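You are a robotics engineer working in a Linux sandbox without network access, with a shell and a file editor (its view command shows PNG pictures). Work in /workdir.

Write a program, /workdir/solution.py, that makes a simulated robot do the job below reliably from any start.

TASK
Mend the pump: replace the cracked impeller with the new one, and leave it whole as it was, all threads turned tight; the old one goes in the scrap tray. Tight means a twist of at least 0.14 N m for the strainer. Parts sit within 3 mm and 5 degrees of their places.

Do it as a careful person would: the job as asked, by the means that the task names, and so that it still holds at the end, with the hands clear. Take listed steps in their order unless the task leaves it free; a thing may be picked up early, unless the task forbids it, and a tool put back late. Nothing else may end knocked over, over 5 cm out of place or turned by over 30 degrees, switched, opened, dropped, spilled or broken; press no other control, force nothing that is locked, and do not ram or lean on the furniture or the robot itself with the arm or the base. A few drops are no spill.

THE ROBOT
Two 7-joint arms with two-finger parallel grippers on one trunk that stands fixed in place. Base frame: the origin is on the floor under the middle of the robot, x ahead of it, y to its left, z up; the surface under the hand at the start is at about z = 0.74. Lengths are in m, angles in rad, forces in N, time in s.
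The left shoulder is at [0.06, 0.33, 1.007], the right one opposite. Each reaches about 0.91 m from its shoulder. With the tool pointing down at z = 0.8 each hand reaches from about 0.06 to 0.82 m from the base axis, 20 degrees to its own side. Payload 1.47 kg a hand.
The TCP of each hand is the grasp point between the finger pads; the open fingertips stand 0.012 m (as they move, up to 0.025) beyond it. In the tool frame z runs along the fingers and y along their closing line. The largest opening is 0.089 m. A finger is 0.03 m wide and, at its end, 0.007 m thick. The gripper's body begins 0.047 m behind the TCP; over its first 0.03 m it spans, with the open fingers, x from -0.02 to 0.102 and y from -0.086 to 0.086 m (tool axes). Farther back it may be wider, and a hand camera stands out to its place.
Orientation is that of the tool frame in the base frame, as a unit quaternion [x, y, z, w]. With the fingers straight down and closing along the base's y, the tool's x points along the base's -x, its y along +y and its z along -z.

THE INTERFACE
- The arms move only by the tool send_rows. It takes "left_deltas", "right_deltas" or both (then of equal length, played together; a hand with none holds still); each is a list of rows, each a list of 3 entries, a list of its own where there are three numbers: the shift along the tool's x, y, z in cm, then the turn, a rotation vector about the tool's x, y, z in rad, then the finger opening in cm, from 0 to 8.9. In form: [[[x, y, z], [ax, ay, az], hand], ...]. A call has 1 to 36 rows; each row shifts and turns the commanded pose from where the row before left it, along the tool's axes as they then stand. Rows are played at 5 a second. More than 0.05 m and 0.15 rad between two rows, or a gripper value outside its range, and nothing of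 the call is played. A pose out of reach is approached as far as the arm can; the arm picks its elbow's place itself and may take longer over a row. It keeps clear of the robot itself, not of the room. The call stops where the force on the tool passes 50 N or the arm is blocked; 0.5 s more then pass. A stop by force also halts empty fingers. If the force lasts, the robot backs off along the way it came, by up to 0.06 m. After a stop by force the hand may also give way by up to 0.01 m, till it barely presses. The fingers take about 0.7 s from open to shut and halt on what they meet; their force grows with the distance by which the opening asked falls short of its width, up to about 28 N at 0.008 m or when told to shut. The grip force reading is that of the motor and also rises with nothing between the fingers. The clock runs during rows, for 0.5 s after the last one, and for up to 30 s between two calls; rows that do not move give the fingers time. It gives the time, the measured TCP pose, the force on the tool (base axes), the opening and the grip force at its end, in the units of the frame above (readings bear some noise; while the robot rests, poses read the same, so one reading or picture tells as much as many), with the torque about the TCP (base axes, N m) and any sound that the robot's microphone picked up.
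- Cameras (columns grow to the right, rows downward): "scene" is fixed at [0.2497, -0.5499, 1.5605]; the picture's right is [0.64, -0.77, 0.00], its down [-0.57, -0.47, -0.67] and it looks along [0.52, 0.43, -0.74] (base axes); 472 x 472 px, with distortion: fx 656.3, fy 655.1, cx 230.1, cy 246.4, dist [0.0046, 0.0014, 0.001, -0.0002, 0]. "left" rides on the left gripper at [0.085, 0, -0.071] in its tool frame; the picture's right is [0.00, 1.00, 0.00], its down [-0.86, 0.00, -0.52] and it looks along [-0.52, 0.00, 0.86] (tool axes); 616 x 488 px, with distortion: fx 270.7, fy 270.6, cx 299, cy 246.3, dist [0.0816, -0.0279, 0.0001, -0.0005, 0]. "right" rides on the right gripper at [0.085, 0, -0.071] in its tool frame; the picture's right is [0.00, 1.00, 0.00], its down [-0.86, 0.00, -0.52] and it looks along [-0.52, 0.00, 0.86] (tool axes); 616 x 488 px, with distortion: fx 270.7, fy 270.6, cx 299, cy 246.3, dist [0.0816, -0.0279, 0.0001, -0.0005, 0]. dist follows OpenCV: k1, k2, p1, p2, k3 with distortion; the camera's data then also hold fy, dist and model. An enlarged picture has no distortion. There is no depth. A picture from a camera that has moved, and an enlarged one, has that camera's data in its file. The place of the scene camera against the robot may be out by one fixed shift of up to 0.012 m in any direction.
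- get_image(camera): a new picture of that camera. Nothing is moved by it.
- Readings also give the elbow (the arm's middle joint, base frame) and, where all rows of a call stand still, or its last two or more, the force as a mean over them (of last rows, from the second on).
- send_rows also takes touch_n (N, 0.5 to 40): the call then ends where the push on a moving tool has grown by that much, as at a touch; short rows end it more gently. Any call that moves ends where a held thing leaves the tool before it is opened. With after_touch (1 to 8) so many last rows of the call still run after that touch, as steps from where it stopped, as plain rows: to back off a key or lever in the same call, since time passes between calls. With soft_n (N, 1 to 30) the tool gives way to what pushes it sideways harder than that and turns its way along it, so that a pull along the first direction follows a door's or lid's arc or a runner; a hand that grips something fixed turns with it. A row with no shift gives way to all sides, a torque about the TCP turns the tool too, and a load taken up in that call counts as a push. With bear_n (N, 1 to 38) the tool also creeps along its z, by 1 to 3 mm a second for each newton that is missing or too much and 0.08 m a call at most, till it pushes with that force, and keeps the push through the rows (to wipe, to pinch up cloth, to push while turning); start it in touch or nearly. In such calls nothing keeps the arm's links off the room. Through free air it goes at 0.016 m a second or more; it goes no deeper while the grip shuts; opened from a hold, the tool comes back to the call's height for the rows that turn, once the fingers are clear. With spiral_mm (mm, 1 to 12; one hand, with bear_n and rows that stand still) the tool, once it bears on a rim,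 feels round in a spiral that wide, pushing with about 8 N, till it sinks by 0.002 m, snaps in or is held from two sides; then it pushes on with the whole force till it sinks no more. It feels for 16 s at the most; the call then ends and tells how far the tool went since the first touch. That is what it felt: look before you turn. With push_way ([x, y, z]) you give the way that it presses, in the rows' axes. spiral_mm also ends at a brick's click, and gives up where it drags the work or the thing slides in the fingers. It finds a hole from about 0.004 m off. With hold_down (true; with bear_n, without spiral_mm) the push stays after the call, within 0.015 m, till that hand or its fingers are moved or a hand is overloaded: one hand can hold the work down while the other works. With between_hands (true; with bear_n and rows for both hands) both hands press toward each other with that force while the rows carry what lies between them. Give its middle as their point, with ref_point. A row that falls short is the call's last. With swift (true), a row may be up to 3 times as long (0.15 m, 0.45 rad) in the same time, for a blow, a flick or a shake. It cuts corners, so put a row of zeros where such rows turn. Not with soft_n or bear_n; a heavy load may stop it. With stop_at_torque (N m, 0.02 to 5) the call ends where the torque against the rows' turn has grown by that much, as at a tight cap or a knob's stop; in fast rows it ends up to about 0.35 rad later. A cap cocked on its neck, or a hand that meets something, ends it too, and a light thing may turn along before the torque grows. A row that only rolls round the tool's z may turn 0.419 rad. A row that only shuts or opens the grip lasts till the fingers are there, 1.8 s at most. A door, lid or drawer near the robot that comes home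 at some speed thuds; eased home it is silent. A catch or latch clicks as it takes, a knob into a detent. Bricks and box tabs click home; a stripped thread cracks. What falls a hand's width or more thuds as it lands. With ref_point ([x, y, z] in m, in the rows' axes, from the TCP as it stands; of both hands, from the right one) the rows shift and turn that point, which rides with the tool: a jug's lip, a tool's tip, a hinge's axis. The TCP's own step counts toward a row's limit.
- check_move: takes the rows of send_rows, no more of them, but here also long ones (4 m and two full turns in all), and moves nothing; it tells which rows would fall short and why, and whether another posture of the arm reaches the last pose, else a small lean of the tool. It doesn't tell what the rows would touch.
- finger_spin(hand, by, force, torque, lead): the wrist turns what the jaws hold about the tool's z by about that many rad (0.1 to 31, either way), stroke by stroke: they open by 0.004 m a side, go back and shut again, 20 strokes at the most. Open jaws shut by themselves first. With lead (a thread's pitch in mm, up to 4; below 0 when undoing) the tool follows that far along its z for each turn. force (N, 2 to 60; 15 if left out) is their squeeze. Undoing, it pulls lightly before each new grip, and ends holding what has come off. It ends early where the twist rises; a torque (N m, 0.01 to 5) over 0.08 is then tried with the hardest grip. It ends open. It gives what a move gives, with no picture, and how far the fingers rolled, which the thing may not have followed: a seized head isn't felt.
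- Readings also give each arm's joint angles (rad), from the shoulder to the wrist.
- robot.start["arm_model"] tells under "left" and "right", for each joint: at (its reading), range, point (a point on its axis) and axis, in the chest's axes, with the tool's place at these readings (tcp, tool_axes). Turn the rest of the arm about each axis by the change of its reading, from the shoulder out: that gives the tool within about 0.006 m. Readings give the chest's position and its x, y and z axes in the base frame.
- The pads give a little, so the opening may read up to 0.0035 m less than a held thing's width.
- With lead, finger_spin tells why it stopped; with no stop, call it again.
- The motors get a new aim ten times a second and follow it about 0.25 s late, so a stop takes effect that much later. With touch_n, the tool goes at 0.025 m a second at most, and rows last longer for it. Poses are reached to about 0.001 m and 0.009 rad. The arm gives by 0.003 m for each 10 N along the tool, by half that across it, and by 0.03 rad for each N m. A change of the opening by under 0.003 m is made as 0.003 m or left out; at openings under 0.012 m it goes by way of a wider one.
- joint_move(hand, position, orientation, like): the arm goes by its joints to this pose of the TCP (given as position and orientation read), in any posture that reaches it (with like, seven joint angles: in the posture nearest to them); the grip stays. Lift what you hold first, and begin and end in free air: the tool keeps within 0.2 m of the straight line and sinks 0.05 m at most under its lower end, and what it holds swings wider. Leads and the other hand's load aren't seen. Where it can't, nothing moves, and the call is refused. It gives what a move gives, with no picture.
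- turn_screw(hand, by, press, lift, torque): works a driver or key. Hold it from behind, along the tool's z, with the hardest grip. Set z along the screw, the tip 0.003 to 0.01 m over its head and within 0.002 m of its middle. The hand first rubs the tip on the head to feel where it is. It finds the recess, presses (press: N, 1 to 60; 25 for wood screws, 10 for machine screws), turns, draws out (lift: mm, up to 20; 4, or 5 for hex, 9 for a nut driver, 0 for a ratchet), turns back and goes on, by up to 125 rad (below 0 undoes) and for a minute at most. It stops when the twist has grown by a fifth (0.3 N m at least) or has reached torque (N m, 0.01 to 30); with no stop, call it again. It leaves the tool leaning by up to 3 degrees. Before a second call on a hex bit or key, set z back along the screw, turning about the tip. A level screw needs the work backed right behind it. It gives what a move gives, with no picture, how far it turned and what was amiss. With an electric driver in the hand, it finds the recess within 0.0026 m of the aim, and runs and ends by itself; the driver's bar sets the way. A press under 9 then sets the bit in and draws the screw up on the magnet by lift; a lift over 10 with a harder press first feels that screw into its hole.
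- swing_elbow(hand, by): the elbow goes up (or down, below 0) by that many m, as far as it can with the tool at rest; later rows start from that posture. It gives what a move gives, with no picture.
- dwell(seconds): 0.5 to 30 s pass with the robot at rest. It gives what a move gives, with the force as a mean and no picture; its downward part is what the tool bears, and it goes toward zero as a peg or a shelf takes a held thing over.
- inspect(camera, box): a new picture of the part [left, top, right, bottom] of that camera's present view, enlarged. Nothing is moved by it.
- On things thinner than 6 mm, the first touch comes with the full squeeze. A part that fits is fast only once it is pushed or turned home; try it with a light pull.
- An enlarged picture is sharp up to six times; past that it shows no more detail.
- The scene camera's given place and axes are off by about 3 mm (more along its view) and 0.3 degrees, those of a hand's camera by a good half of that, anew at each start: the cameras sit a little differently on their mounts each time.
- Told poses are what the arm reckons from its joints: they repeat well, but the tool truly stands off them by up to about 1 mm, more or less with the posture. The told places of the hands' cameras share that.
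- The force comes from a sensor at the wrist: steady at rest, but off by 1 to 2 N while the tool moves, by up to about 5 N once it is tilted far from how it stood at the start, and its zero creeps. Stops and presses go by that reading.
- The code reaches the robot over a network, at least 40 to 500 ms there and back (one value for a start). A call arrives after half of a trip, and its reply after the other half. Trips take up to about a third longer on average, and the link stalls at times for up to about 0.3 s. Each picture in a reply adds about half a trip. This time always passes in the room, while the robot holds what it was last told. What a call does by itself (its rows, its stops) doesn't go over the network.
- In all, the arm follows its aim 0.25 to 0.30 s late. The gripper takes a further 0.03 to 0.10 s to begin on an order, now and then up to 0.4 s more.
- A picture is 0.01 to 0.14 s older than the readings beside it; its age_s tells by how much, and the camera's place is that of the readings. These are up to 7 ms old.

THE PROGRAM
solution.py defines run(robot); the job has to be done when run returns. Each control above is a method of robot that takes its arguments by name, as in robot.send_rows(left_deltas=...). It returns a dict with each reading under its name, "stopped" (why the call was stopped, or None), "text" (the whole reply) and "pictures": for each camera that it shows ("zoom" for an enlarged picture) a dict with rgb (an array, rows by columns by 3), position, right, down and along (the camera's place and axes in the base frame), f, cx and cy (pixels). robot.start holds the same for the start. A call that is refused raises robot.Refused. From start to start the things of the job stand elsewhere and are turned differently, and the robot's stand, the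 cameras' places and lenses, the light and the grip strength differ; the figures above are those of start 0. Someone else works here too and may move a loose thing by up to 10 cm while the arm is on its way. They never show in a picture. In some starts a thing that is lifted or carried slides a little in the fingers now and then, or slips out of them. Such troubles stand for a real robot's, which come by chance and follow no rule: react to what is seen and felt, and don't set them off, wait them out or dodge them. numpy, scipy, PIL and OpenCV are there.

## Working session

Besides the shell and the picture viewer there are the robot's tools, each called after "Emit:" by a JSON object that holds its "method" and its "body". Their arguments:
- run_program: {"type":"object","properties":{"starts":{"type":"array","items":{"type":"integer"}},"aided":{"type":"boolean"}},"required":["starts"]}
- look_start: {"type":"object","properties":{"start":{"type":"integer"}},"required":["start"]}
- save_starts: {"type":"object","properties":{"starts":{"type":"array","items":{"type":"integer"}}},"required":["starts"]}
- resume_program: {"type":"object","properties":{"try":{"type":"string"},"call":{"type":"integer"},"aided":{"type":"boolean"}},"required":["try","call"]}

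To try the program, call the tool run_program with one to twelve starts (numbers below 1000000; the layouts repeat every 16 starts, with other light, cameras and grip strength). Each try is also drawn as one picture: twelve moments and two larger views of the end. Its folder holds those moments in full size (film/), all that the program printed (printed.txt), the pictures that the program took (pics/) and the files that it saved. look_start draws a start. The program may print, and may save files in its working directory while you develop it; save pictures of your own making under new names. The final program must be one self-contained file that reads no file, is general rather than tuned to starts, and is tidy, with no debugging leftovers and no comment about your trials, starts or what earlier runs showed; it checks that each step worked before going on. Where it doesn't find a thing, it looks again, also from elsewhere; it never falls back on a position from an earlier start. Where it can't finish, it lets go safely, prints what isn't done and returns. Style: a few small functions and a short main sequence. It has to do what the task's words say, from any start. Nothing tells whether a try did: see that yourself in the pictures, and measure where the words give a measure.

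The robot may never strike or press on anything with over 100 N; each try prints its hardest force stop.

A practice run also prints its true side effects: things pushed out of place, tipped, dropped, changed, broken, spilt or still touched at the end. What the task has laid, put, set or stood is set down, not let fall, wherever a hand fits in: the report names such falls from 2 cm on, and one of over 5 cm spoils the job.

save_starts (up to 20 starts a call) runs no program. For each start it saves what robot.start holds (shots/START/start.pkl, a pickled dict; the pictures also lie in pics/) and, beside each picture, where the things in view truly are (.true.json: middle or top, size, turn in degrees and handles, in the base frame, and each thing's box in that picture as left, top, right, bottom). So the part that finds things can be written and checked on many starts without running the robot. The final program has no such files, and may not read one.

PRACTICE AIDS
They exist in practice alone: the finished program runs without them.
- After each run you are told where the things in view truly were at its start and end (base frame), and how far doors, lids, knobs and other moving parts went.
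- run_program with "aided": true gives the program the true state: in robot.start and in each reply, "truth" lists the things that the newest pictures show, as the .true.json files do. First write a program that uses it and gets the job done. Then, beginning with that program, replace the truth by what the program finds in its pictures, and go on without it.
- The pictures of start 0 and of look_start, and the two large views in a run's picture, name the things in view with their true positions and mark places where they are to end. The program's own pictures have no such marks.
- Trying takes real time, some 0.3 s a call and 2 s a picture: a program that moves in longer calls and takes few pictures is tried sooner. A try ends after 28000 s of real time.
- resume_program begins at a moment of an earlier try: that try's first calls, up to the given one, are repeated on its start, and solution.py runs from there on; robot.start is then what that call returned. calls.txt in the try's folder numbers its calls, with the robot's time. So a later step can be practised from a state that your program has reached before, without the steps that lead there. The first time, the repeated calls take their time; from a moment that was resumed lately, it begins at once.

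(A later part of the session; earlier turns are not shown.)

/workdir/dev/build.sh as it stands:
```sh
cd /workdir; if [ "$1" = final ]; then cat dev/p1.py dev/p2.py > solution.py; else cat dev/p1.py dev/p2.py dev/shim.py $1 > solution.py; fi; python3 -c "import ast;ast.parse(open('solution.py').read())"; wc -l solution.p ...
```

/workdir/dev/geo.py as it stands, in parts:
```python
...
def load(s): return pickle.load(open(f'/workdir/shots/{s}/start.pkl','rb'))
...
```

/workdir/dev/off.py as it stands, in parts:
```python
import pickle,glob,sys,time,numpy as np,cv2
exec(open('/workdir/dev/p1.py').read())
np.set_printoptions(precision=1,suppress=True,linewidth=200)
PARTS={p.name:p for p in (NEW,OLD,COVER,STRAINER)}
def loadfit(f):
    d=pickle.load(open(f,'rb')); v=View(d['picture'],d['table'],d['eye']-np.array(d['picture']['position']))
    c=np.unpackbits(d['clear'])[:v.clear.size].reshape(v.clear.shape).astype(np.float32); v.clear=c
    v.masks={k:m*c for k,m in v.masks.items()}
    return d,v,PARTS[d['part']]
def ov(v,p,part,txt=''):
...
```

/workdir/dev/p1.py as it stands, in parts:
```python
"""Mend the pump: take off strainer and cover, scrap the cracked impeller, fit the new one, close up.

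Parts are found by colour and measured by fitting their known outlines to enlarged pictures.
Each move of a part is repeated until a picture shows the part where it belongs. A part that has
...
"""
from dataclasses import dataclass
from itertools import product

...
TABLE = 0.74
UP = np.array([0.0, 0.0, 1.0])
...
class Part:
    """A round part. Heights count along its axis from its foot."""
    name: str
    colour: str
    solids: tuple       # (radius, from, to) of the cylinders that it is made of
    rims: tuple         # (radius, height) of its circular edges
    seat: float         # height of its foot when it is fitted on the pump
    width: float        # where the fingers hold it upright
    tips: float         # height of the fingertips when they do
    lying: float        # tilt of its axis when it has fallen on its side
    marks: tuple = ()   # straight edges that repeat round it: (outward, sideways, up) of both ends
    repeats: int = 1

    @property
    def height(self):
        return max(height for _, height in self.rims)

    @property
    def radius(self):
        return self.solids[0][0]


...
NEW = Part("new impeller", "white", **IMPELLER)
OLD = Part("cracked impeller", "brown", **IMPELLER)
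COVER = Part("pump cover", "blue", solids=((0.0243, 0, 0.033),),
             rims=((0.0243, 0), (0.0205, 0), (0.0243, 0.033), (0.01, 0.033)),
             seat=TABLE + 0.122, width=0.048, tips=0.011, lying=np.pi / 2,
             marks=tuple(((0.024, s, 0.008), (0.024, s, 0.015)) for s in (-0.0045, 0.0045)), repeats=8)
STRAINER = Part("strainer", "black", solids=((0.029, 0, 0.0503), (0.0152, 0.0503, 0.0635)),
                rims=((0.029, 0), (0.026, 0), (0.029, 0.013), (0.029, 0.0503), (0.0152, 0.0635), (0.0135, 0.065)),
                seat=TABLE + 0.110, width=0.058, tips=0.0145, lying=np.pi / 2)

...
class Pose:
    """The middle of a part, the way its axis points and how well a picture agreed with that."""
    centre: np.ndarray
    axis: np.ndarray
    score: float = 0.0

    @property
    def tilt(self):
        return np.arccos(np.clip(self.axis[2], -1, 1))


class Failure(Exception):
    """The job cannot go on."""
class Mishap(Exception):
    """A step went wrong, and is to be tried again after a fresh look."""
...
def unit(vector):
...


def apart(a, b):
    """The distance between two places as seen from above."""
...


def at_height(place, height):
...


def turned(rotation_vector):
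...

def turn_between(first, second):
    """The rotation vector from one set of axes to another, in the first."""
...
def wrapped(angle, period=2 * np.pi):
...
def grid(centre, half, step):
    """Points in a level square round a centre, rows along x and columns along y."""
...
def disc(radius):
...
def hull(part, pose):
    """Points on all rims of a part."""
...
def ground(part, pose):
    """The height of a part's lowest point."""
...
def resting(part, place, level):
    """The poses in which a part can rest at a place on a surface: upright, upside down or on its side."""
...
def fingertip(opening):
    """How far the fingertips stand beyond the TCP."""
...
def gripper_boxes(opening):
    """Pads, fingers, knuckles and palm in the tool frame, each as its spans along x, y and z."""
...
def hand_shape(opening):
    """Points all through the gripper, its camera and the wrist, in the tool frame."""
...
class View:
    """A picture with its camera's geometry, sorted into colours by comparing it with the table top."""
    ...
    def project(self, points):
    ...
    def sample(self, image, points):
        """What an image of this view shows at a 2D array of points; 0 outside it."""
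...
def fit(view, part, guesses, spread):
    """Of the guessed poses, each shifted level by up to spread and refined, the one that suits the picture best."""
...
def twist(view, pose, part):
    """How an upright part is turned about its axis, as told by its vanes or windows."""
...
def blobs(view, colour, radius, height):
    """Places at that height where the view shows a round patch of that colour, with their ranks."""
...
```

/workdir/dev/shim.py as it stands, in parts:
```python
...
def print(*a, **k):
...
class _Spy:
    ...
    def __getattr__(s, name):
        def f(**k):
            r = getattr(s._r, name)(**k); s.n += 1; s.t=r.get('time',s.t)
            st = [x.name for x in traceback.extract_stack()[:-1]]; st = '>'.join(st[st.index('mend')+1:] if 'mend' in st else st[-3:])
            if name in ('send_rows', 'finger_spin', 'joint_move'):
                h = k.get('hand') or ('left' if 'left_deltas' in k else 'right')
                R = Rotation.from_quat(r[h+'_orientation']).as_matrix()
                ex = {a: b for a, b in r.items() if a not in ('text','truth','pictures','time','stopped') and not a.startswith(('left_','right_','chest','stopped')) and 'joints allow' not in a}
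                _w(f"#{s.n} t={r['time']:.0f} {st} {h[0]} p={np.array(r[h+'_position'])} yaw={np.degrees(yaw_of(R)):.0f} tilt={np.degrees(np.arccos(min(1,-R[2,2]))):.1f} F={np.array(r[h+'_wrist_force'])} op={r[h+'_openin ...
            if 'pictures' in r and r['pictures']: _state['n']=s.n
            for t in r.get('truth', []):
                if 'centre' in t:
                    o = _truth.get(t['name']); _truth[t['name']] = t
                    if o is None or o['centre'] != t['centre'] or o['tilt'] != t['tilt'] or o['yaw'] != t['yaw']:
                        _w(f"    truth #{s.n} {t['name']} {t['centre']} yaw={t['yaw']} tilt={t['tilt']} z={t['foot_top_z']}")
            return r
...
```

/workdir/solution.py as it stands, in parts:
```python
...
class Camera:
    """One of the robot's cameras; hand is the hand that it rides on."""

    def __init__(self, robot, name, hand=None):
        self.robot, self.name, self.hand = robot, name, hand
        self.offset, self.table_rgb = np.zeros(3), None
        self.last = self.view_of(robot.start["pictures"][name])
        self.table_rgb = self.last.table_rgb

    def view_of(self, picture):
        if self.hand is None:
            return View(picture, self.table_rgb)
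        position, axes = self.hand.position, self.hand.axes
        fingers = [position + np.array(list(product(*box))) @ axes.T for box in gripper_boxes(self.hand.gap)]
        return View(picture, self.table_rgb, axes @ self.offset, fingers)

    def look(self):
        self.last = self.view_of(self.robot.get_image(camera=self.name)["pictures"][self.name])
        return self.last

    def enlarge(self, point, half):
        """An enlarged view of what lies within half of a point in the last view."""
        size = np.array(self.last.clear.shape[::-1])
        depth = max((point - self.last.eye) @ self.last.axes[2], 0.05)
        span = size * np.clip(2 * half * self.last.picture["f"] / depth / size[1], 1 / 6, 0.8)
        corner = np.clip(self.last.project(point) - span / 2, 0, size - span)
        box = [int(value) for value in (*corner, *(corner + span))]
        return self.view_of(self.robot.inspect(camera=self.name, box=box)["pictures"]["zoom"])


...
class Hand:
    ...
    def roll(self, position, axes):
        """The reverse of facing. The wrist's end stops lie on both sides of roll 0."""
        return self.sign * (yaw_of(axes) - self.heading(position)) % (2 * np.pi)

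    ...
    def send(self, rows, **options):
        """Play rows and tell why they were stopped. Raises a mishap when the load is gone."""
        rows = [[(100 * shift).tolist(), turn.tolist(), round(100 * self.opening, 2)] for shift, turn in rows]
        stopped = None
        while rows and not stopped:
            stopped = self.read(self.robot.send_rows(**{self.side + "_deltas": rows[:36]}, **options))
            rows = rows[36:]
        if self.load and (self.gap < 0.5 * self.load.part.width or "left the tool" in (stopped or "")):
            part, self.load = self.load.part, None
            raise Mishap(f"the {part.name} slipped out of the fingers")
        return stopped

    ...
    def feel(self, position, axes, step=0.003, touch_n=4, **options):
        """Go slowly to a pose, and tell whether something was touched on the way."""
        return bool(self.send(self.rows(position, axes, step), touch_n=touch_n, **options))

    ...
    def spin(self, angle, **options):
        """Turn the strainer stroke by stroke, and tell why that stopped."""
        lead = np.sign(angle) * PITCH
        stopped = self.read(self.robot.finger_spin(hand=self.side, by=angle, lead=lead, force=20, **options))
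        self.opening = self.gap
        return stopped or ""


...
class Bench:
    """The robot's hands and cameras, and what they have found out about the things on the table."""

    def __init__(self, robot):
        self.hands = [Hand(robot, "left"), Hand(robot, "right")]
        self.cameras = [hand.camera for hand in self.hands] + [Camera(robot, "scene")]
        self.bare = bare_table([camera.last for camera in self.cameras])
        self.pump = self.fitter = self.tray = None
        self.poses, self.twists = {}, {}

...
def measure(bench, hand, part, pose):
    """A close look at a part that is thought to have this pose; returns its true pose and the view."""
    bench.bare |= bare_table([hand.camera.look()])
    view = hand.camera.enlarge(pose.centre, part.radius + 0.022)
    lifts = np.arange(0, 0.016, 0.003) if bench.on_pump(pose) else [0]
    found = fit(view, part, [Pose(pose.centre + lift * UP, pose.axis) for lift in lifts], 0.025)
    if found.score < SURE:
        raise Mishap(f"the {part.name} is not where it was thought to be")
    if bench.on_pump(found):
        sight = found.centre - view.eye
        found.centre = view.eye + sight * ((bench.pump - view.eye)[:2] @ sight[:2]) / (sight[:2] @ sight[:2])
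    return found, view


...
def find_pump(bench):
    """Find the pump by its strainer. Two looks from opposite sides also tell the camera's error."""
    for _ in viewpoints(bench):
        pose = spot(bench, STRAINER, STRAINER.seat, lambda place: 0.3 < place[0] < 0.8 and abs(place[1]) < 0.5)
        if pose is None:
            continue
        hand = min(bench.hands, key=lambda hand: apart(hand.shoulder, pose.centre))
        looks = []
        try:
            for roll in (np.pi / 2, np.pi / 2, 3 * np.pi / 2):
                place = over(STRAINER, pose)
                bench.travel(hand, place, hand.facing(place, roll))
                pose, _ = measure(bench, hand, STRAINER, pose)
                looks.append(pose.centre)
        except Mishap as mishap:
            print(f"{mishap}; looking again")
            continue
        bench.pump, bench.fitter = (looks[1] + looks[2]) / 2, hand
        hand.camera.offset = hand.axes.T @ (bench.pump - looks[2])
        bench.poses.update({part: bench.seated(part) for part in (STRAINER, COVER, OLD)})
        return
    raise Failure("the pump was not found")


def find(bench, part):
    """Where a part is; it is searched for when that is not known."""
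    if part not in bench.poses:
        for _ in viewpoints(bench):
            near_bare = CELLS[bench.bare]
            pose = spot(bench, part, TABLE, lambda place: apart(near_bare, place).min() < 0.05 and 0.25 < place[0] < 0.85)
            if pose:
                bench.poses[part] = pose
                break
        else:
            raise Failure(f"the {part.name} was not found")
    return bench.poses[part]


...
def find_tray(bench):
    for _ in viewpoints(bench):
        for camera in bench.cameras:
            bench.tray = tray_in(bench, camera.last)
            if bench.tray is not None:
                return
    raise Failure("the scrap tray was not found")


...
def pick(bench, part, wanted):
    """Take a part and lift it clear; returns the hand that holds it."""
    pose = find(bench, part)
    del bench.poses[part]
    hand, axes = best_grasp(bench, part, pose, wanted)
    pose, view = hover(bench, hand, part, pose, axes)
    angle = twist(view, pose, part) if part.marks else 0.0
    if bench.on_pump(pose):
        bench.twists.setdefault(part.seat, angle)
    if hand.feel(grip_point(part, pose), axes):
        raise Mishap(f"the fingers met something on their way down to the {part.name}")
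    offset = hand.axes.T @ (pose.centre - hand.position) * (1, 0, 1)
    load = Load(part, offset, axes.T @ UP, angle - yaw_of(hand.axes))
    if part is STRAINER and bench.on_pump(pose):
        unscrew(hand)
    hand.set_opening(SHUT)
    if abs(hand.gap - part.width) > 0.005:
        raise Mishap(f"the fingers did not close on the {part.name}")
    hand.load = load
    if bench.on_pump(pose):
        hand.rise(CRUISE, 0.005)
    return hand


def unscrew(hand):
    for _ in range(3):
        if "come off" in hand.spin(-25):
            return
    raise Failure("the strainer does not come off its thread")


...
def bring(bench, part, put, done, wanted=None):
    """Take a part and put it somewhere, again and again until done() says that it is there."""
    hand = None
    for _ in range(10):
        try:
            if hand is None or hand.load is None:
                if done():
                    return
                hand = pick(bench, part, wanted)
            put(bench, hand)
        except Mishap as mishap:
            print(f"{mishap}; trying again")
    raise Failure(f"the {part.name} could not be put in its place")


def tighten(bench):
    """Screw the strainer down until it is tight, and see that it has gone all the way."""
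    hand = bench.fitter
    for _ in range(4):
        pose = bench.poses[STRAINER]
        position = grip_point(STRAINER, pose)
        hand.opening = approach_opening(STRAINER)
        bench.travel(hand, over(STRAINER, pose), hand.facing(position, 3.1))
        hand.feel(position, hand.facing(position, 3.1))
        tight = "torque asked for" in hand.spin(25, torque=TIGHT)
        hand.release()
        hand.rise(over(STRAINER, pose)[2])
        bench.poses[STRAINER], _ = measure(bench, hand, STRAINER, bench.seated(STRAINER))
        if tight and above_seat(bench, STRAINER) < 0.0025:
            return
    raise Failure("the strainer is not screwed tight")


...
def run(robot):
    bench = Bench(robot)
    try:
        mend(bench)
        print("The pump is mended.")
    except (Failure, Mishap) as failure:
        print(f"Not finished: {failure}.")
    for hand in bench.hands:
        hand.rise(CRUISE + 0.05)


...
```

```bash
cd /workdir && cat > dev/p2.py <<'EOF'


class Camera:
    """One of the robot's cameras; hand is the hand that it rides on."""

    def __init__(self, robot, name, hand=None):
        self.robot, self.name, self.hand = robot, name, hand
        self.offset, self.table_rgb = np.zeros(3), None
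        self.last = self.view_of(robot.start["pictures"][name])
        self.table_rgb = self.last.table_rgb

    def view_of(self, picture):
        if self.hand is None:
            return View(picture, self.table_rgb)
        position, axes = self.hand.position, self.hand.axes
        fingers = [position + np.array(list(product(*box))) @ axes.T for box in gripper_boxes(self.hand.gap)]
        return View(picture, self.table_rgb, axes @ self.offset, fingers)

    def look(self):
        self.last = self.view_of(self.robot.get_image(camera=self.name)["pictures"][self.name])
        return self.last

    def enlarge(self, point, half):
        """An enlarged view of what lies within half of a point in the last view."""
        size = np.array(self.last.clear.shape[::-1])
        depth = max((point - self.last.eye) @ self.last.axes[2], 0.05)
        span = size * np.clip(2 * half * self.last.picture["f"] / depth / size[1], 1 / 6, 0.8)
        corner = np.clip(self.last.project(point) - span / 2, 0, size - span)
        box = [int(value) for value in (*corner, *(corner + span))]
        return self.view_of(self.robot.inspect(camera=self.name, box=box)["pictures"]["zoom"])


# ---------------------------------------------------------------- moving

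SHUT, OPEN = 0.0, 0.089
REACH = 0.642           # from shoulder to wrist
CLEAR = TABLE + 0.22    # a height of the TCP at which the hand is above the work
THREAD = 2.0            # the pitch of the strainer's thread, in mm


def pointing_down(yaw, pitch=0.0):
    """Tool axes; a pitch turns the fingers about their closing line and raises the camera."""
    return turned(yaw * UP) @ np.diag([-1.0, 1.0, -1.0]) @ turned([0, pitch, 0])


def lean_of(axes):
    """The rotation, about a level axis, that takes the fingers from straight down to where they point."""
    return np.cross(axes[:, 2], UP) / np.sinc(np.arccos(np.clip(-axes[2, 2], -1, 1)) / np.pi)


def yaw_of(axes):
    x, y, _ = turned(-lean_of(axes)) @ axes[:, 1]
    return np.arctan2(-x, y)


def pitch_for(axis):
    """The pitch of the tool that stands a part upright whose axis is given in the tool frame."""
    return np.arctan2(axis[0], -axis[2])


class Hand:
    """One arm with its gripper and camera; load is the part that it holds, hold its pose in the tool frame."""

    def __init__(self, robot, side):
        self.robot, self.side, self.sign = robot, side, 1 if side == "left" else -1
        self.shoulder = np.array([0.06, 0.33 * self.sign, 1.007])
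        self.opening, self.load, self.hold = OPEN, None, None
        self.read(robot.start)
        self.camera = Camera(robot, side, self)

    def read(self, reply):
        self.position = np.array(reply[self.side + "_position"])
        self.axes = Rotation.from_quat(reply[self.side + "_orientation"]).as_matrix()
        self.gap = reply[self.side + "_opening"]
        self.wrist = reply[self.side + "_joint angles"][6]
        return reply["stopped"] or ""

    def heading(self, position):
        x, y, _ = position - self.shoulder
        return np.arctan2(y, x)

    def facing(self, position, roll, pitch=0.0):
        """Tool axes with the wrist rolled so far round from where the camera faces the shoulder."""
        return pointing_down(self.heading(position) + self.sign * roll, pitch)

    def roll(self, position, axes):
        """The reverse of facing. The wrist's end stops lie on both sides of roll 0."""
        return self.sign * (yaw_of(axes) - self.heading(position)) % (2 * np.pi)

    def leaning(self, position, axes):
        """The axes, leant away from the shoulder as little as brings the tool into reach of a place."""
        outward = turned(0.02 * unit(np.cross(position - self.shoulder, UP)))
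        for _ in range(35):
            arm = position - 0.247 * axes[:, 2] - self.shoulder
            along = arm @ axes[:, 2]
            if np.hypot(np.linalg.norm(arm - along * axes[:, 2]) - 0.076, along) <= REACH:
                break
            axes = outward @ axes
        return axes

    def send(self, rows, **options):
        """Play rows and tell why they were stopped. Raises a mishap when the load is gone."""
        rows = [[(100 * shift).tolist(), turn.tolist(), round(100 * self.opening, 2)] for shift, turn in rows]
        stopped = ""
        while rows and not stopped:
            stopped = self.read(self.robot.send_rows(**{self.side + "_deltas": rows[:36]}, **options))
            rows = rows[36:]
            if self.load and (self.gap < 0.5 * self.load.width or "left the tool" in stopped):
                part, self.load = self.load, None
                raise Mishap(f"the {part.name} slipped out of the fingers")
        return stopped

    def line(self, position, axes, step):
        """Places and tool axes along a straight line, with the wrist rolling the way that its stops allow."""
        roll = self.wrist + np.pi + wrapped(self.roll(self.position, self.axes) - self.wrist - np.pi)
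        yaw = self.sign * (self.roll(position, axes) - roll) + self.heading(position) - self.heading(self.position)
        if abs(wrapped(yaw)) < 0.1 and apart(position, self.position) < 0.03:
            yaw = wrapped(yaw)
        first, last = lean_of(self.axes), lean_of(axes)
        turn = abs(yaw) + np.linalg.norm(last - first)
        count = 2 + int(max(np.linalg.norm(position - self.position) / step, turn / 0.12))
        leans, yaws = np.linspace(first, last, count), yaw_of(self.axes) + np.linspace(0, yaw, count)
        return np.linspace(self.position, position, count), [turned(a) @ pointing_down(b) for a, b in zip(leans, yaws)]

    def rows(self, places, frames):
        """The rows that lead through these poses, leaning where the reach needs it."""
        rows, frame = [], self.axes
        for start, goal, axes in zip([self.position, *places[1:]], places[1:], frames[1:]):
            turn = turn_between(frame, self.leaning(goal, axes))
            count = 1 + int(max(np.linalg.norm(goal - start) / 0.03, np.linalg.norm(turn) / 0.14))
            for _ in range(count):
                rows.append((frame.T @ (goal - start) / count, turn / count))
                frame = frame @ turned(turn / count)
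        return rows

    def follow(self, places, frames):
        """Go along a path through free air."""
        stopped = self.send(self.rows(places, frames))
        if stopped or np.linalg.norm(places[-1] - self.position) > 0.012:
            raise Mishap(f"the {self.side} hand did not get to {places[-1].round(3)}: {stopped or 'out of reach'}")

    def feel(self, position, axes, step=0.003, touch_n=4, **options):
        """Go slowly to a pose, and tell whether something was touched on the way."""
        return bool(self.send(self.rows(*self.line(position, axes, step)), touch_n=touch_n, **options))

    def rise(self, height):
        if self.position[2] < height - 0.003:
            self.follow(*self.line(at_height(self.position, height), self.axes, 0.006 if self.load else 0.02))

    def wait(self, rows=1, **options):
        self.send([(np.zeros(3), np.zeros(3))] * rows, **options)

    def set_opening(self, opening):
        self.opening = min(opening, OPEN)
        self.wait()

    def release(self):
        self.load = None
        self.set_opening(self.gap + 0.022)

    def take(self, part, pose, axes):
        """Note that the fingers, standing with these axes, hold a part in this pose; they centre it."""
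        centre, axis = axes.T @ (pose.centre - self.position), axes.T @ pose.axis
        self.load, self.hold = part, Pose(centre * (1, 0, 1), unit(axis * (1, 1e-6, 1)), twist=pose.twist - yaw_of(axes))

    def spin(self, angle, **options):
        """Turn the strainer stroke by stroke, and tell why that stopped."""
        lead = np.sign(angle) * THREAD
        stopped = self.read(self.robot.finger_spin(hand=self.side, by=angle, lead=lead, force=20, **options))
        self.opening = self.gap
        return stopped

    def straighten(self):
        """Bring the arm into its plain posture, elbow up, with the tool where it is."""
        like = [-self.sign * self.heading(self.position), -0.25, 0, 1.95, 0, 1.45, -2.3]
        turn = Rotation.from_matrix(self.facing(self.position, 0.8)).as_quat()
        with suppress(self.robot.Refused):
            self.read(self.robot.joint_move(hand=self.side, position=self.position.tolist(),
                                            orientation=turn.tolist(), like=like))


# ---------------------------------------------------------------- the bench

CELL = 0.005
CELLS = grid(np.array([0.6, 0.0, TABLE]), 0.65, CELL)
DECK = 0.1              # the height of the top of the pump's body
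PUMP_SHAPE = ((0.088, 0.08), (0.062, DECK), (0.031, 0.11), (0.026, 0.128), (0.006, 0.148))    # (radius, height)
CLUTTER = 0.075         # the height that unknown things on the table are taken to have
TRAY_FLOOR, TRAY_RIM = 0.004, 0.024


def cell(points):
    """The rows and columns of the cells under points."""
    index = np.clip(((points - CELLS[0, 0]) / CELL).round().astype(int), 0, len(CELLS) - 1)
    return index[..., 0], index[..., 1]


def widened(cells, by):
    return (cv2.dilate if by > 0 else cv2.erode)(np.float32(cells), disc(abs(by) / CELL))


def bare_table(view):
    """The cells in which a view shows the bare table top."""
    bare = view.sample(view.masks["table"], CELLS) > 0.5
    return widened(widened(widened(bare, -CELL), 2 * CELL), -CELL) > 0


@dataclass
class Tray:
    centre: np.ndarray
    yaw: float = 0.0
    sides: tuple = (0.0, 0.0)

    def depth(self, points):
        """How far inside the tray's outline points lie."""
        return (np.divide(self.sides, 2) - np.abs((points - self.centre) @ turned(self.yaw * UP))[..., :2]).min(-1)


@dataclass
class Option:
    """A pose for a hand, with the opening that it needs there and its merit."""
    hand: Hand
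    position: np.ndarray
    axes: np.ndarray
    opening: float
    merit: float

    def resembles(self, other):
        return (self.hand is other.hand and apart(self.position, other.position) < 0.02
                and np.linalg.norm(turn_between(self.axes, other.axes)) < 0.4)


class Bench:
    """The robot's hands and cameras, and what they have found out about the things on the table."""

    def __init__(self, robot):
        self.hands = [Hand(robot, "left"), Hand(robot, "right")]
        self.cameras = [hand.camera for hand in self.hands] + [Camera(robot, "scene")]
        self.bare = np.any([bare_table(camera.last) for camera in self.cameras], 0)
        self.pump = self.fitter = self.choice = None
        self.tray, self.tight = Tray(np.zeros(3)), False
        self.poses, self.twists, self.failed = {}, {}, []

    def look(self, camera):
        self.bare |= bare_table(camera.look())
        return camera.last

    def nearest(self, place):
        return min(self.hands, key=lambda hand: apart(hand.shoulder, place))

    def on_pump(self, pose):
        return apart(pose.centre, self.pump) < 0.012 and pose.tilt < 0.3

    def seated(self, part):
        return Pose(at_height(self.pump, part.seat + part.height / 2), UP)

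    def heights(self, but=None):
        """How high things may stand over the table in each cell, except for the part but."""
        if self.pump is None:
            return np.full(self.bare.shape, STRAINER.seat + STRAINER.height - TABLE)
        card = np.clip(CLUTTER + 3 * (CELLS[..., 0] - self.pump[0] - 0.1), CLUTTER, 0.27)
        in_tray = self.tray.depth(CELLS)
        heights = np.where(in_tray > -0.012, TRAY_RIM * (in_tray < 0.008), card * ~self.bare)
        shapes = [(self.pump, radius, height) for radius, height in PUMP_SHAPE]
        for part, pose in self.poses.items():
            points = hull(part, pose)
            radius = apart(points, pose.centre).max()
            heights[(apart(CELLS, pose.centre) < radius + 0.015) & (in_tray < -0.012)] = 0
            if part is not but:
                shapes.append((pose.centre, radius, points[:, 2].max() - TABLE))
        return np.max([heights] + [height * (apart(CELLS, at) < radius) for at, radius, height in shapes], 0)

    def choose(self, options, but=None):
        """The option that is best for its merit, the room round the hand and not having failed before."""
        heights, shapes = self.heights(but), {size: hand_shape(size) for size in {o.opening for o in options}}
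        maps = np.array([widened(heights, steps * CELL) for steps in range(-3, 7)])

        def worth(option):
            points = option.position + shapes[option.opening] @ option.axes.T
            cleared = (maps[(..., *cell(points))] <= np.maximum(points[:, 2] - TABLE, 0)).all(1).sum()
            room = np.interp(cleared, (0, 4, 6, 10), (-0.1, -0.02, 0, 0.008))
            return option.merit + room - 0.04 * sum(map(option.resembles, self.failed))

        self.choice = max(options, key=worth)
        return self.choice

    def cross(self, hand, position, axes):
        """Take a hand to a place, or as far above it as clears the things there. A load is carried low."""
        shape, (margin, floor, slope, step) = hand_shape(max(hand.gap, hand.opening)), (0.03, 0.06, 0.5, 0.025)
        if hand.load:
            shape, (margin, floor, slope, step) = np.vstack([shape, hull(hand.load, hand.hold)]), (0.018, 0.007, 1.5, 0.015)
        tops = TABLE + np.maximum(widened(self.heights(), margin), floor) + margin
        places, frames = hand.line(position, axes, step)
        offsets = shape @ np.transpose(frames, (0, 2, 1))
        needs = (tops[cell(places[:, None] + offsets)] - offsets[..., 2]).max(1)
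        needs[[0, -1]] = np.maximum(needs, places[:, 2])[[0, -1]]
        places[:, 2] = (needs - slope * apart(places[:, None], places)).max(1)
        hand.rise(places[0, 2])
        hand.follow(places, frames)

    def travel(self, hand, position, axes):
        """Cross to a place once the other hand is out of the way."""
        for other in self.hands:
            home = np.array([0.30, 0.36 * other.sign, 1.12])
            if other is not hand and apart(other.position, home) > 0.02:
                self.cross(other, home, other.facing(home, 0.5))
        self.cross(hand, position, axes)

    def visit(self, hand, position, axes):
        """Travel to a place and come right down to it."""
        if apart(hand.position, position) > 0.015 or np.linalg.norm(turn_between(hand.axes, axes)) > 0.2:
            self.travel(hand, position, axes)
        if hand.feel(position, axes, 0.005, 6):
            raise Mishap(f"the {hand.side} hand met something on its way down")


# ---------------------------------------------------------------- finding

SURE = 0.45             # the least score of a fit that is believed


def viewpoints(bench):
    """Look from where the hands are, then from one place after another; yields after each look."""
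    middle = np.array([0.55, 0.0, TABLE]) if bench.pump is None else bench.pump
    stops = product(((-0.18, 0.0, 0.9), (-0.04, 0.12, 3.6), (-0.15, 0.3, 0.6), (-0.25, 0.1, 3.1)), bench.hands)
    for hand in bench.hands:
        hand.rise(CLEAR)
    for (x, y, roll), hand in stops:
        for camera in bench.cameras:
            bench.look(camera)
        yield
        place, hand.opening = middle + (x, y * hand.sign, 0.32), OPEN
        bench.travel(hand, place, hand.facing(place, roll))


def slide_to(view, part, pose, level):
    """The pose moved along the line of sight till the part rests at that level."""
    sight = pose.centre - view.eye
    return replace(pose, centre=pose.centre + sight * (level - ground(part, pose)) / sight[2])


def spot(bench, part, surfaces):
    """The best fit of a part among the patches of its colour; surfaces gives the cells for each level."""
    patches = [(rank, place, level, camera) for camera, (level, cells) in product(bench.cameras, surfaces.items())
               for rank, place in blobs(camera.last, part.colour, part.radius, level + part.height / 2)
               if cells[cell(place)]]
    best = Pose(None, None)
    for _, place, level, camera in sorted(patches, key=lambda patch: -patch[0])[:6]:
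        view = camera.enlarge(place, part.radius + 0.04)
        pose = fit(view, part, resting(part, place, level), 0.025)
        best = max(best, slide_to(view, part, pose, level), key=lambda pose: pose.score)
        if best.score > SURE + 0.15:
            break
    return best if best.score > SURE else None


def over(part, pose):
    """Where the TCP stands for a close look at a part."""
    return pose.centre + (np.hypot(part.radius, part.height / 2) + 0.032) * UP


def measure(bench, hand, part, expected):
    """Take a close look at a part that is expected in a pose, and note its true pose."""
    bench.poses.pop(part, None)
    bench.look(hand.camera)
    view = hand.camera.enlarge(expected.centre, part.radius + 0.025)
    guesses = [Pose(expected.centre + lift * UP, expected.axis) for lift in (-0.004, 0, 0.004, 0.008)]
    pose = fit(view, part, guesses + resting(part, expected.centre, ground(part, expected)), 0.025)
    if pose.score < SURE:
        raise Mishap(f"the {part.name} is not where it was thought to be")
    if pose.tilt < 0.075:
        pose.axis = UP
    level = TABLE + TRAY_FLOOR * (bench.tray.depth(pose.centre) > 0)
    if ground(part, pose) < level + 0.006:
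        pose = slide_to(view, part, pose, level)
    pose.twist = twist(view, pose, part) if part.marks and pose.tilt == 0 else 0.0
    bench.poses[part] = pose
    return pose


def find_pump(bench):
    """Find the pump by its strainer. Two looks from opposite sides also tell the camera's error."""
    for _ in viewpoints(bench):
        pose = spot(bench, STRAINER, {STRAINER.seat: apart(CELLS, (0.55, 0)) < 0.4})
        if pose is None or pose.tilt > 0.3:
            continue
        hand, looks = bench.nearest(pose.centre), []
        with suppress(Mishap):
            for roll in (np.pi / 2, np.pi / 2, 3 * np.pi / 2):
                place = at_height(pose.centre, STRAINER.seat + STRAINER.height / 2)
                bench.visit(hand, over(STRAINER, Pose(place, UP)), hand.facing(place, roll))
                pose = measure(bench, hand, STRAINER, Pose(place, UP))
                looks.append(pose.centre)
            middle = np.mean(looks[1:], 0)
            bench.pump, bench.fitter = at_height(middle, TABLE), hand
            bench.poses = {part: bench.seated(part) for part in (STRAINER, COVER, OLD)}
            hand.camera.offset = hand.axes.T @ (bench.poses[STRAINER].centre - at_height(looks[2], middle[2]))
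            return
    raise Failure("the pump was not found")


def find(bench, part):
    """Where a part is; it is searched for on the table and on the pump when that is not known."""
    if part in bench.poses:
        return bench.poses[part]
    from_pump = apart(CELLS, bench.pump)
    for _ in viewpoints(bench):
        table = (widened(bench.bare, 0.06) > 0) & (from_pump > 0.04) & (from_pump < 0.6)
        pose = spot(bench, part, {TABLE: table, TABLE + DECK: from_pump < 0.075, part.seat: from_pump < 0.025})
        if pose:
            return bench.poses.setdefault(part, pose)
    raise Failure(f"the {part.name} was not found")


def tray_in(bench, view):
    """The scrap tray, if the view shows all or most of it."""
    red = (view.sample(view.masks["red"], CELLS + 0.014 * UP) > 0.5) & (apart(CELLS, bench.pump) > 0.06)
    labels, count = ndimage.label(widened(widened(red, -CELL), CELL))
    for label in range(1, count + 1):
        points = CELLS[labels == label]
        centre, sides, angle = cv2.minAreaRect(np.float32(points[:, :2]))
        if 0.075 < min(sides) < 0.125 and 0.095 < max(sides) < 0.14 and len(points) * CELL ** 2 > 0.005:
            return Tray(at_height(centre, TABLE + TRAY_FLOOR), np.radians(angle), sides)
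    return None


def find_tray(bench):
    for _ in viewpoints(bench):
        for camera in bench.cameras:
            if tray := tray_in(bench, camera.last):
                bench.tray = tray
                return
    raise Failure("the scrap tray was not found")


def has_slid(hand):
    """Look at the load; where it has slid in the fingers, note how they hold it now."""
    held = Pose(hand.position + hand.axes @ hand.hold.centre, hand.axes @ hand.hold.axis)
    hand.camera.look()
    view = hand.camera.enlarge(held.centre, hand.load.radius + 0.02)
    pose = fit(view, hand.load, [Pose(held.centre - drop * UP, held.axis) for drop in (0, 0.004, 0.008)], 0.008)
    if pose.score < SURE or (np.linalg.norm(pose.centre - held.centre) < 0.003 and pose.axis @ held.axis > 0.997):
        return False
    hand.take(hand.load, replace(pose, twist=hand.hold.twist + yaw_of(hand.axes)), hand.axes)
    return True


# ---------------------------------------------------------------- handling

PITCHES = (-0.44, 1.0)  # how far the tool may be pitched either way close to the table
ROLLS = np.arange(0.5, 5.8, 0.2)
TIGHT = 0.22            # N m


def grasp(hand, part, pose, axes):
    """The option of taking a part with these tool axes. A hold from which it can be stood upright has merit."""
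    floor, pitch = ground(part, pose), pitch_for(axes.T @ pose.axis)
    width, tips = (part.width, part.tips) if abs(pitch) < 0.2 else (2 * part.radius, max(0.003, pose.centre[2] - floor - 0.02))
    drop = np.abs(axes[2]) @ (0.015, width / 2 + 0.02, fingertip(width))
    position = at_height(pose.centre - 0.015 * axes[:, 2], floor + tips + drop)
    merit = -0.03 * (abs(pitch) + max(PITCHES[0] - pitch, 0)) - 0.3 * abs(axes[2, 1])
    return Option(hand, position, axes, min(width + 0.024, OPEN), merit)


def best_grasp(bench, part, pose, wanted):
    """The best way to take a part; the wanted hand is preferred."""
    options = []
    for hand in [bench.fitter] if bench.on_pump(pose) else bench.hands:
        along = hand.roll(pose.centre, pointing_down(np.arctan2(pose.axis[1], pose.axis[0])))
        rolls = ROLLS if abs(pose.axis[2]) > 0.95 else [(along + half) % (2 * np.pi) for half in (0, np.pi)]
        for roll, pitch in product(np.clip(rolls, 0.25, 2 * np.pi - 0.25), (PITCHES[0], 0, -PITCHES[0])):
            plain = hand.facing(pose.centre, roll, pitch)
            option = grasp(hand, part, pose, hand.leaning(pose.centre + 0.04 * UP, plain))
            lean = np.linalg.norm(turn_between(plain, option.axes))
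            option.merit += 0.012 * (hand is wanted) - 0.1 * lean - 0.001 * abs(roll - 0.9)
            options.append(option)
    return bench.choose(options, but=part)


def approach(bench, part, wanted):
    """Bring an open hand right over a part, until a close look agrees with the plan; returns the grasp."""
    pose = find(bench, part)
    for _ in range(4):
        plan = best_grasp(bench, part, pose, wanted)
        plan.hand.opening = plan.opening
        bench.visit(plan.hand, over(part, pose), plan.axes)
        expected, pose = pose, measure(bench, plan.hand, part, pose)
        if np.linalg.norm(pose.centre - expected.centre) < 0.004 and pose.axis @ expected.axis > 0.99:
            break
    return grasp(plan.hand, part, pose, plan.axes)


def pick(bench, part, wanted):
    """Take a part, unscrewing it if need be; returns the hand that holds it."""
    plan = approach(bench, part, wanted)
    hand, pose = plan.hand, bench.poses.pop(part)
    if hand.feel(plan.position, plan.axes) and hand.position[2] > plan.position[2] + 0.005:
        raise Mishap(f"the fingers met something on their way down to the {part.name}")
    hand.take(part, pose, plan.axes)
    if bench.on_pump(pose):
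        bench.twists.setdefault(part.seat, pose.twist)
        if part is STRAINER and not any("come off" in hand.spin(-25) for _ in range(4)):
            hand.release()
            raise Mishap("the strainer does not come off its thread")
    hand.load = None
    hand.set_opening(SHUT)
    if not 0.6 * part.width < hand.gap < 2 * part.radius + 0.005:
        hand.release()
        raise Mishap(f"the fingers did not close on the {part.name}")
    hand.load = part
    return hand


def placing(hand, foot, axes):
    """Where the TCP is when, with these tool axes, the load rests at a place."""
    return foot - ground(hand.load, Pose(0 * UP, axes @ hand.hold.axis)) * UP - axes @ hand.hold.centre


def best_placing(bench, hand, foot, pitch):
    """The best way to put the load down at a place, with the tool pitched that much."""
    options, liked = [], 2.0 if pitch > 0.5 else np.clip(hand.roll(hand.position, hand.axes), 0.7, 5.6)
    for roll in ROLLS:
        plain = hand.facing(foot, roll, pitch)
        axes = hand.leaning(foot + 0.06 * UP, plain)
        merit = -0.1 * np.linalg.norm(turn_between(plain, axes)) - 0.004 * abs(roll - liked)
        options.append(Option(hand, placing(hand, foot, axes), axes, min(hand.gap + 0.022, OPEN), merit))
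    return bench.choose(options)


def let_go(bench, hand, pose):
    """Release the load, which should then have this pose, and look how it has come to rest."""
    part = hand.load
    hand.release()
    hand.rise(over(part, pose)[2])
    measure(bench, hand, part, pose)


def put_down(bench, hand, foot, plan):
    """Lower the load till it rests, and let go."""
    if not hand.feel(plan.position - 0.012 * UP, plan.axes, 0.002, 3) or hand.position[2] > plan.position[2] + 0.012:
        if not has_slid(hand):
            bench.bare &= apart(CELLS, foot) > 0.04
        raise Mishap(f"the {hand.load.name} did not meet the surface where it should")
    let_go(bench, hand, Pose(foot + hand.load.height / 2 * UP, UP))


def set_aside(bench, hand, taker=None):
    """Stand the load, as nearly upright as can be, on a free patch that the next hand to take it reaches."""
    pitch = np.clip(pitch_for(hand.hold.axis), *PITCHES)
    room = np.minimum(ndimage.distance_transform_edt(bench.heights() == 0) * CELL, 0.08 + 0.06 * abs(pitch))
    strain = sum(np.maximum(np.abs(apart(CELLS, one.shoulder) - 0.47) - 0.16, 0) for one in (hand, taker or bench.fitter))
    from_edge = np.minimum(CELLS[..., 0], bench.pump[0] - 0.05)
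    worth = room - strain + 0.1 * (from_edge - apart(CELLS, hand.position))
    foot = CELLS.reshape(-1, 3)[worth.argmax()]
    plan = best_placing(bench, hand, foot, pitch)
    bench.travel(hand, plan.position, plan.axes)
    put_down(bench, hand, foot, plan)


def scrap(bench, hand):
    """Put the load in the scrap tray, or where the hand that reaches the tray can take it over."""
    foot = bench.tray.centre
    plan = best_placing(bench, hand, foot, 0)
    if hand is not bench.nearest(foot) and np.linalg.norm(lean_of(plan.axes)) > 0.15:
        return set_aside(bench, hand, bench.nearest(foot))
    bench.travel(hand, plan.position, plan.axes)
    tray = tray_in(bench, bench.look(hand.camera))
    if tray is None:
        set_aside(bench, hand, hand)
        return find_tray(bench)
    bench.tray = tray
    if tray.depth(foot) > 0.03:
        put_down(bench, hand, foot, plan)


def mount(bench, hand):
    """Lower the load onto the pump, turned as the part there was, or put it down for a better hold."""
    part, pitch = hand.load, pitch_for(hand.hold.axis)
    if hand is not bench.fitter or abs(pitch) > 0.06:
        return set_aside(bench, hand)
    yaw = yaw_of(hand.facing(bench.pump, 1.1))
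    if part.marks:
        yaw += wrapped(bench.twists[part.seat] - hand.hold.twist - yaw, 2 * np.pi / part.repeats)
    axes = pointing_down(yaw, pitch)
    position = placing(hand, at_height(bench.pump, part.seat + part.loose), axes)
    bench.travel(hand, position, axes)
    if has_slid(hand):
        return
    hand.feel(at_height(position, hand.position[2]), axes)
    hand.feel(position - (part.loose + 0.003) * UP, axes, 0.001, 8, soft_n=1)
    if hand.position[2] > position[2] + part.loose + 0.003:
        hand.wait(10, bear_n=5, spiral_mm=4)
    if hand.position[2] > position[2] + 0.012:
        return set_aside(bench, hand)
    let_go(bench, hand, bench.seated(part))


def is_seated(bench, part, play=0.0025):
    pose = find(bench, part)
    return pose.tilt == 0 and np.linalg.norm(pose.centre - bench.seated(part).centre) < play


def screw_on(bench, hand):
    """Mount the strainer and, once it sits on its thread, turn it till it is tight."""
    bench.tight = False
    mount(bench, hand)
    if hand.load or not is_seated(bench, STRAINER, 2 * STRAINER.loose):
        return
    pose = bench.poses[STRAINER]
    plan = grasp(hand, STRAINER, pose, hand.facing(bench.pump, np.pi))
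    bench.visit(hand, plan.position, plan.axes)
    bench.tight = any("torque asked for" in hand.spin(25, torque=TIGHT) for _ in range(3))
    hand.load = STRAINER
    let_go(bench, hand, bench.seated(STRAINER))


def bring(bench, part, put, done, wanted):
    """Take a part and put it somewhere, again and again until done() says that it is there."""
    hand, bench.failed = wanted, []
    for _ in range(14):
        try:
            if not hand.load:
                if done():
                    return
                hand = pick(bench, part, wanted)
            put(bench, hand)
        except Mishap as mishap:
            print(f"{mishap}; trying again")
            bench.failed += [bench.choice] if bench.choice else []
    if hand.load or not done():
        raise Failure(f"the {part.name} could not be put in its place")


# ---------------------------------------------------------------- the job

def get_ready(bench):
    for hand in bench.hands:
        hand.straighten()
    find_pump(bench)
    find_tray(bench)


def take_off(bench, part):
    bring(bench, part, set_aside, lambda: apart(find(bench, part).centre, bench.pump) > 0.12, bench.fitter)


def throw_out(bench, part):
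    bring(bench, part, scrap, lambda: bench.tray.depth(find(bench, part).centre) > 0.015, bench.nearest(bench.tray.centre))


def put_on(bench, part):
    bring(bench, part, mount, lambda: is_seated(bench, part), bench.fitter)


def close_up(bench, part):
    bring(bench, part, screw_on, lambda: bench.tight and is_seated(bench, part), bench.fitter)


def withdraw(bench, errors):
    """Put down whatever is still held, and lift the hands clear."""
    for hand in bench.hands:
        with suppress(*errors):
            if hand.load:
                set_aside(bench, hand, hand)
        with suppress(*errors):
            hand.rise(CLEAR + 0.04)


def run(robot):
    bench, errors = Bench(robot), (Failure, Mishap, robot.Refused)
    steps = [("find the pump and the tray", get_ready),
             ("take off the strainer", take_off, STRAINER),
             ("take off the cover", take_off, COVER),
             ("scrap the cracked impeller", throw_out, OLD),
             ("fit the new impeller", put_on, NEW),
             ("put the cover back", put_on, COVER),
             ("screw the strainer on", close_up, STRAINER)]
    try:
        while steps:
            _, action, *parts = steps[0]
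            action(bench, *parts)
            steps.pop(0)
        print("The pump is mended.")
    except errors as error:
        print(f"Stopped, as {error}. Not done: {', '.join(step[0] for step in steps)}.")
    withdraw(bench, errors)
EOF
python3 - <<'EOF'
import re
s=open('/workdir/dev/p1.py').read()
s=s.replace("from dataclasses import dataclass\n","from contextlib import suppress\nfrom dataclasses import dataclass, replace\n")
s=s.replace('''    repeats: int = 1
''','''    repeats: int = 1
    loose: float = 0.0  # how far above its seat it rests before it is screwed down
''')
s=s.replace("width=0.058, tips=0.0145, lying=np.pi / 2)","width=0.058, tips=0.0145, lying=np.pi / 2, loose=0.0065)")
s=s.replace('''    """The middle of a part, the way its axis points and how well a picture agreed with that."""
    centre: np.ndarray
    axis: np.ndarray
    score: float = 0.0
''','''    """The middle of a part, the way its axis points, how well a picture agreed, and its turn about the axis."""
    centre: np.ndarray
    axis: np.ndarray
    score: float = 0.0
    twist: float = 0.0
''')
open('/workdir/dev/p1.py','w').write(s)
s=open('/workdir/dev/shim.py').read()
s=s.replace("""st = '>'.join(st[st.index('mend')+1:] if 'mend' in st else st[-3:])""","""st = '>'.join([x for x in st[len(st)-st[::-1].index('run'):] if x not in ('send','follow','<lambda>','<genexpr>','bring','travel')])""")
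s=s.replace("""q7={r[h+'_joint angles'][6]:.2f}\"""","""q={np.round(r[h+'_joint angles'],1)}\"""")
open('/workdir/dev/shim.py','w').write(s)
EOF
sh dev/build.sh; grep -n "q=" dev/shim.py | cut -c1-80; python3 dev/t3.py runs/012_start16 runs/012_start17 runs/012_start18 runs/012_start19
```

```text
1052 solution.py
23:                _w(f"#{s.n} t={r['time']:.0f} {st} {h[0]} p={np.array(r[h+'_p
012_start16 str: s69-74 t0.6 z-1.1..-0.5 | pum: s84-88 t1.1 z-2.2..-1.8 | cra: s65-68 t1.7 z-2.0..-1.1 | new: s72-73 t0.7 z-2.2..-1.8 | 0.9s
012_start17 str: s67-74 t0.6 z-2.4..-1.9 | pum: s86-88 t0.4 z-3.5..-3.0 | cra: s59-70 t0.9 z-3.8..-2.7 | new: s68-74 t0.8 z-3.4..-3.3 | 0.9s
012_start18 str: s65-71 t0.6 z1.6..2.1 | pum: s86-88 t0.5 z-0.1..0.6 | cra: s70-70 t0.5 z0.5..0.5 | new: s75-77 t1.0 z-0.5..0.5 | 0.9s
012_start19 str: s71-75 t0.5 z0.2..1.1 | pum: s88-88 t0.2 z-1.1..-0.9 | cra: s61-75 t2.1 z-0.8..5.4 | new: s71-75 t1.0 z-1.3..-0.9 | 0.9s
```

Emit:
{"method": "run_program", "body": {"starts": [26,4,6,27], "aided": true}}

```text
start 26: the program ran to its end; ended at 470 s after 154 calls; force stops 0; side effects: none; picture: runs/013_start26/film.png
truly, at the start (base frame, m): new impeller middle [0.604, -0.221, 0.751], turned 23.0 degrees; pump cover middle [0.62, -0.09, 0.878], turned -90.0 degrees; strainer middle [0.62, -0.09, 0.883], turned -90.0 degrees; scrap tray top [0.678, 0.12, 0.744], turned -90.0 degrees; call insert middle [0.315, 0.07, 0.771], turned -86.0 degrees
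truly, at the end (base frame, m): pump cover middle [0.62, -0.09, 0.878], turned -134.0 degrees; strainer middle [0.62, -0.09, 0.883], turned -79.0 degrees; cracked impeller middle [0.678, 0.119, 0.755], turned -67.0 degrees; scrap tray top [0.678, 0.12, 0.744], turned -90.0 degrees; scrap tray middle [0.678, 0.12, 0.751], turned -90.0 degrees; leaflet middle [0.923, -0.053, 0.873], turned -103.0 degrees; call insert middle [0.315, 0.07, 0.771], turned -86.0 degrees
The pump is mended.

start 4: the program ran to its end; ended at 498 s after 183 calls; force stops 0; side effects: none; picture: runs/013_start4/film.png
truly, at the start (base frame, m): new impeller middle [0.473, -0.183, 0.751], turned -25.0 degrees; pump cover middle [0.67, -0.14, 0.878], turned -90.0 degrees; strainer middle [0.67, -0.14, 0.883], turned -90.0 degrees; scrap tray top [0.693, 0.07, 0.744], turned -51.0 degrees; call insert middle [0.365, 0.02, 0.771], turned -86.0 degrees
truly, at the end (base frame, m): pump cover middle [0.67, -0.14, 0.878], turned 0.0 degrees; strainer middle [0.67, -0.14, 0.883], turned 81.0 degrees; cracked impeller middle [0.691, 0.068, 0.755], turned -178.0 degrees; scrap tray top [0.693, 0.07, 0.744], turned -51.0 degrees; leaflet middle [0.924, -0.145, 0.873], turned -94.0 degrees; scrap tray middle [0.693, 0.07, 0.751], turned -51.0 degrees; call insert middle [0.365, 0.02, 0.771], turned -86.0 degrees
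the new impeller slipped out of the fingers; trying again
The pump is mended.

start 6: the program ran to its end; ended at 514 s after 191 calls; force stops 0; side effects: none; picture: runs/013_start6/film.png
truly, at the start (base frame, m): new impeller middle [0.652, -0.196, 0.751], turned 161.0 degrees; pump cover middle [0.57, 0.01, 0.878], turned -90.0 degrees; strainer middle [0.57, 0.01, 0.883], turned -90.0 degrees; scrap tray top [0.556, 0.198, 0.744], turned -67.0 degrees; call insert middle [0.265, 0.17, 0.771], turned -86.0 degrees; scrap tray middle [0.556, 0.198, 0.751], turned -67.0 degrees; mouthpiece middle [0.55, -0.39, 0.754], turned -90.0 degrees; call barrel middle [0.52, -0.47, 0.776], turned -90.0 degrees
truly, at the end (base frame, m): pump cover middle [0.571, 0.01, 0.878], turned -44.0 degrees; strainer middle [0.57, 0.01, 0.883], turned 110.0 degrees; cracked impeller middle [0.564, 0.198, 0.755], turned 25.0 degrees; scrap tray top [0.556, 0.198, 0.744], turned -67.0 degrees; leaflet middle [0.784, 0.095, 0.873], turned -90.0 degrees; scrap tray middle [0.556, 0.198, 0.751], turned -67.0 degrees; call insert middle [0.265, 0.17, 0.771], turned -86.0 degrees; call barrel middle [0.52, -0.47, 0.776], turned -90.0 degrees; mouthpiece middle [0.55, -0.39, 0.754], turned -90.0 degrees
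the cracked impeller slipped out of the fingers; trying again
the cracked impeller is not where it was thought to be; trying again
The pump is mended.

start 27: the program crashed; ended at 353 s after 131 calls; force stops 0; side effects: none; picture: runs/013_start27/film.png
truly, at the start (base frame, m): new impeller middle [0.599, -0.298, 0.751], turned 99.0 degrees; pump cover middle [0.67, -0.04, 0.878], turned -90.0 degrees; strainer middle [0.67, -0.04, 0.883], turned -90.0 degrees; scrap tray top [0.618, 0.16, 0.744], turned -59.0 degrees; call insert middle [0.365, 0.12, 0.771], turned -86.0 degrees; scrap tray middle [0.618, 0.16, 0.751], turned -59.0 degrees
truly, at the end (base frame, m): new impeller middle [0.67, -0.04, 0.879], turned 149.0 degrees; pump cover middle [0.548, -0.329, 0.756], turned 7.0 degrees; strainer middle [0.669, -0.205, 0.772], turned -138.0 degrees; cracked impeller middle [0.617, 0.159, 0.755], turned -60.0 degrees; scrap tray top [0.618, 0.16, 0.744], turned -59.0 degrees; mouthpiece middle [0.65, -0.44, 0.754], turned -90.0 degrees; reed set middle [0.71, -0.51, 0.775], turned -90.0 degrees; leaflet middle [0.915, -0.114, 0.873], turned -91.0 degrees; call insert middle [0.365, 0.12, 0.771], turned -86.0 degrees
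the pump cover slipped out of the fingers; trying again
Traceback (most recent call last):
  File "solution.py", line 1051, in run
    try: _run(_Spy(robot))
         ~~~~^^^^^^^^^^^^^
  File "solution.py", line 1001, in run
    action(bench, *parts)
    ~~~~~~^^^^^^^^^^^^^^^
  File "solution.py", line 972, in put_on
    bring(bench, part, mount, lambda: is_seated(bench, part), bench.fitter)
    ~~~~~^^^^^^^^^^^^^^^^^^^^^^^^^^^^^^^^^^^^^^^^^^^^^^^^^^^^^^^^^^^^^^^^^^
  File "solution.py", line 946, in bring
    put(bench, hand)
    ~~~^^^^^^^^^^^^^
  File "solution.py", line 900, in mount
    return set_aside(bench, hand)
  File "solution.py", line 877, in set_aside
    put_down(bench, hand, foot, plan)
    ~~~~~~~~^^^^^^^^^^^^^^^^^^^^^^^^^
  File "solution.py", line 864, in put_down
    let_go(bench, hand, Pose(foot + hand.load.height / 2 * UP, UP))
    ~~~~~~^^^^^^^^^^^^^^^^^^^^^^^^^^^^^^^^^^^^^^^^^^^^^^^^^^^^^^^^^
  File "solution.py", line 855, in let_go
    measure(bench, hand, part, pose)
    ~~~~~~~^^^^^^^^^^^^^^^^^^^^^^^^^
  File "solution.py", line 696, in measure
    pose.twist = twist(view, pose, part) if part.marks and pose.tilt == 0 else 0.0
                 ~~~~~^^^^^^^^^^^^^^^^^^
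  File "solution.py", line 308, in twist
    scores.append(view.agreement(edges, *unhidden(curves, pose, part, view.eye), np.zeros(3))[0])
                  ~~~~~~~~~~~~~~^^^^^^^^^^^^^^^^^^^^^^^^^^^^^^^^^^^^^^^^^^^^^^^^^^^^^^^^^^^^^
  File "solution.py", line 230, in agreement
    found = self.sample(edges, moved)
  File "solution.py", line 211, in sample
    return cv2.remap(image, self.project(points).astype(np.float32), None, cv2.INTER_LINEAR)
           ~~~~~~~~~^^^^^^^^^^^^^^^^^^^^^^^^^^^^^^^^^^^^^^^^^^^^^^^^^^^^^^^^^^^^^^^^^^^^^^^^
cv2.error: OpenCV(4.12.0) /io/opencv/modules/imgproc/src/imgwarp.cpp:1703: error: (-215:Assertion failed) !_map1.empty() in function 'remap'
```

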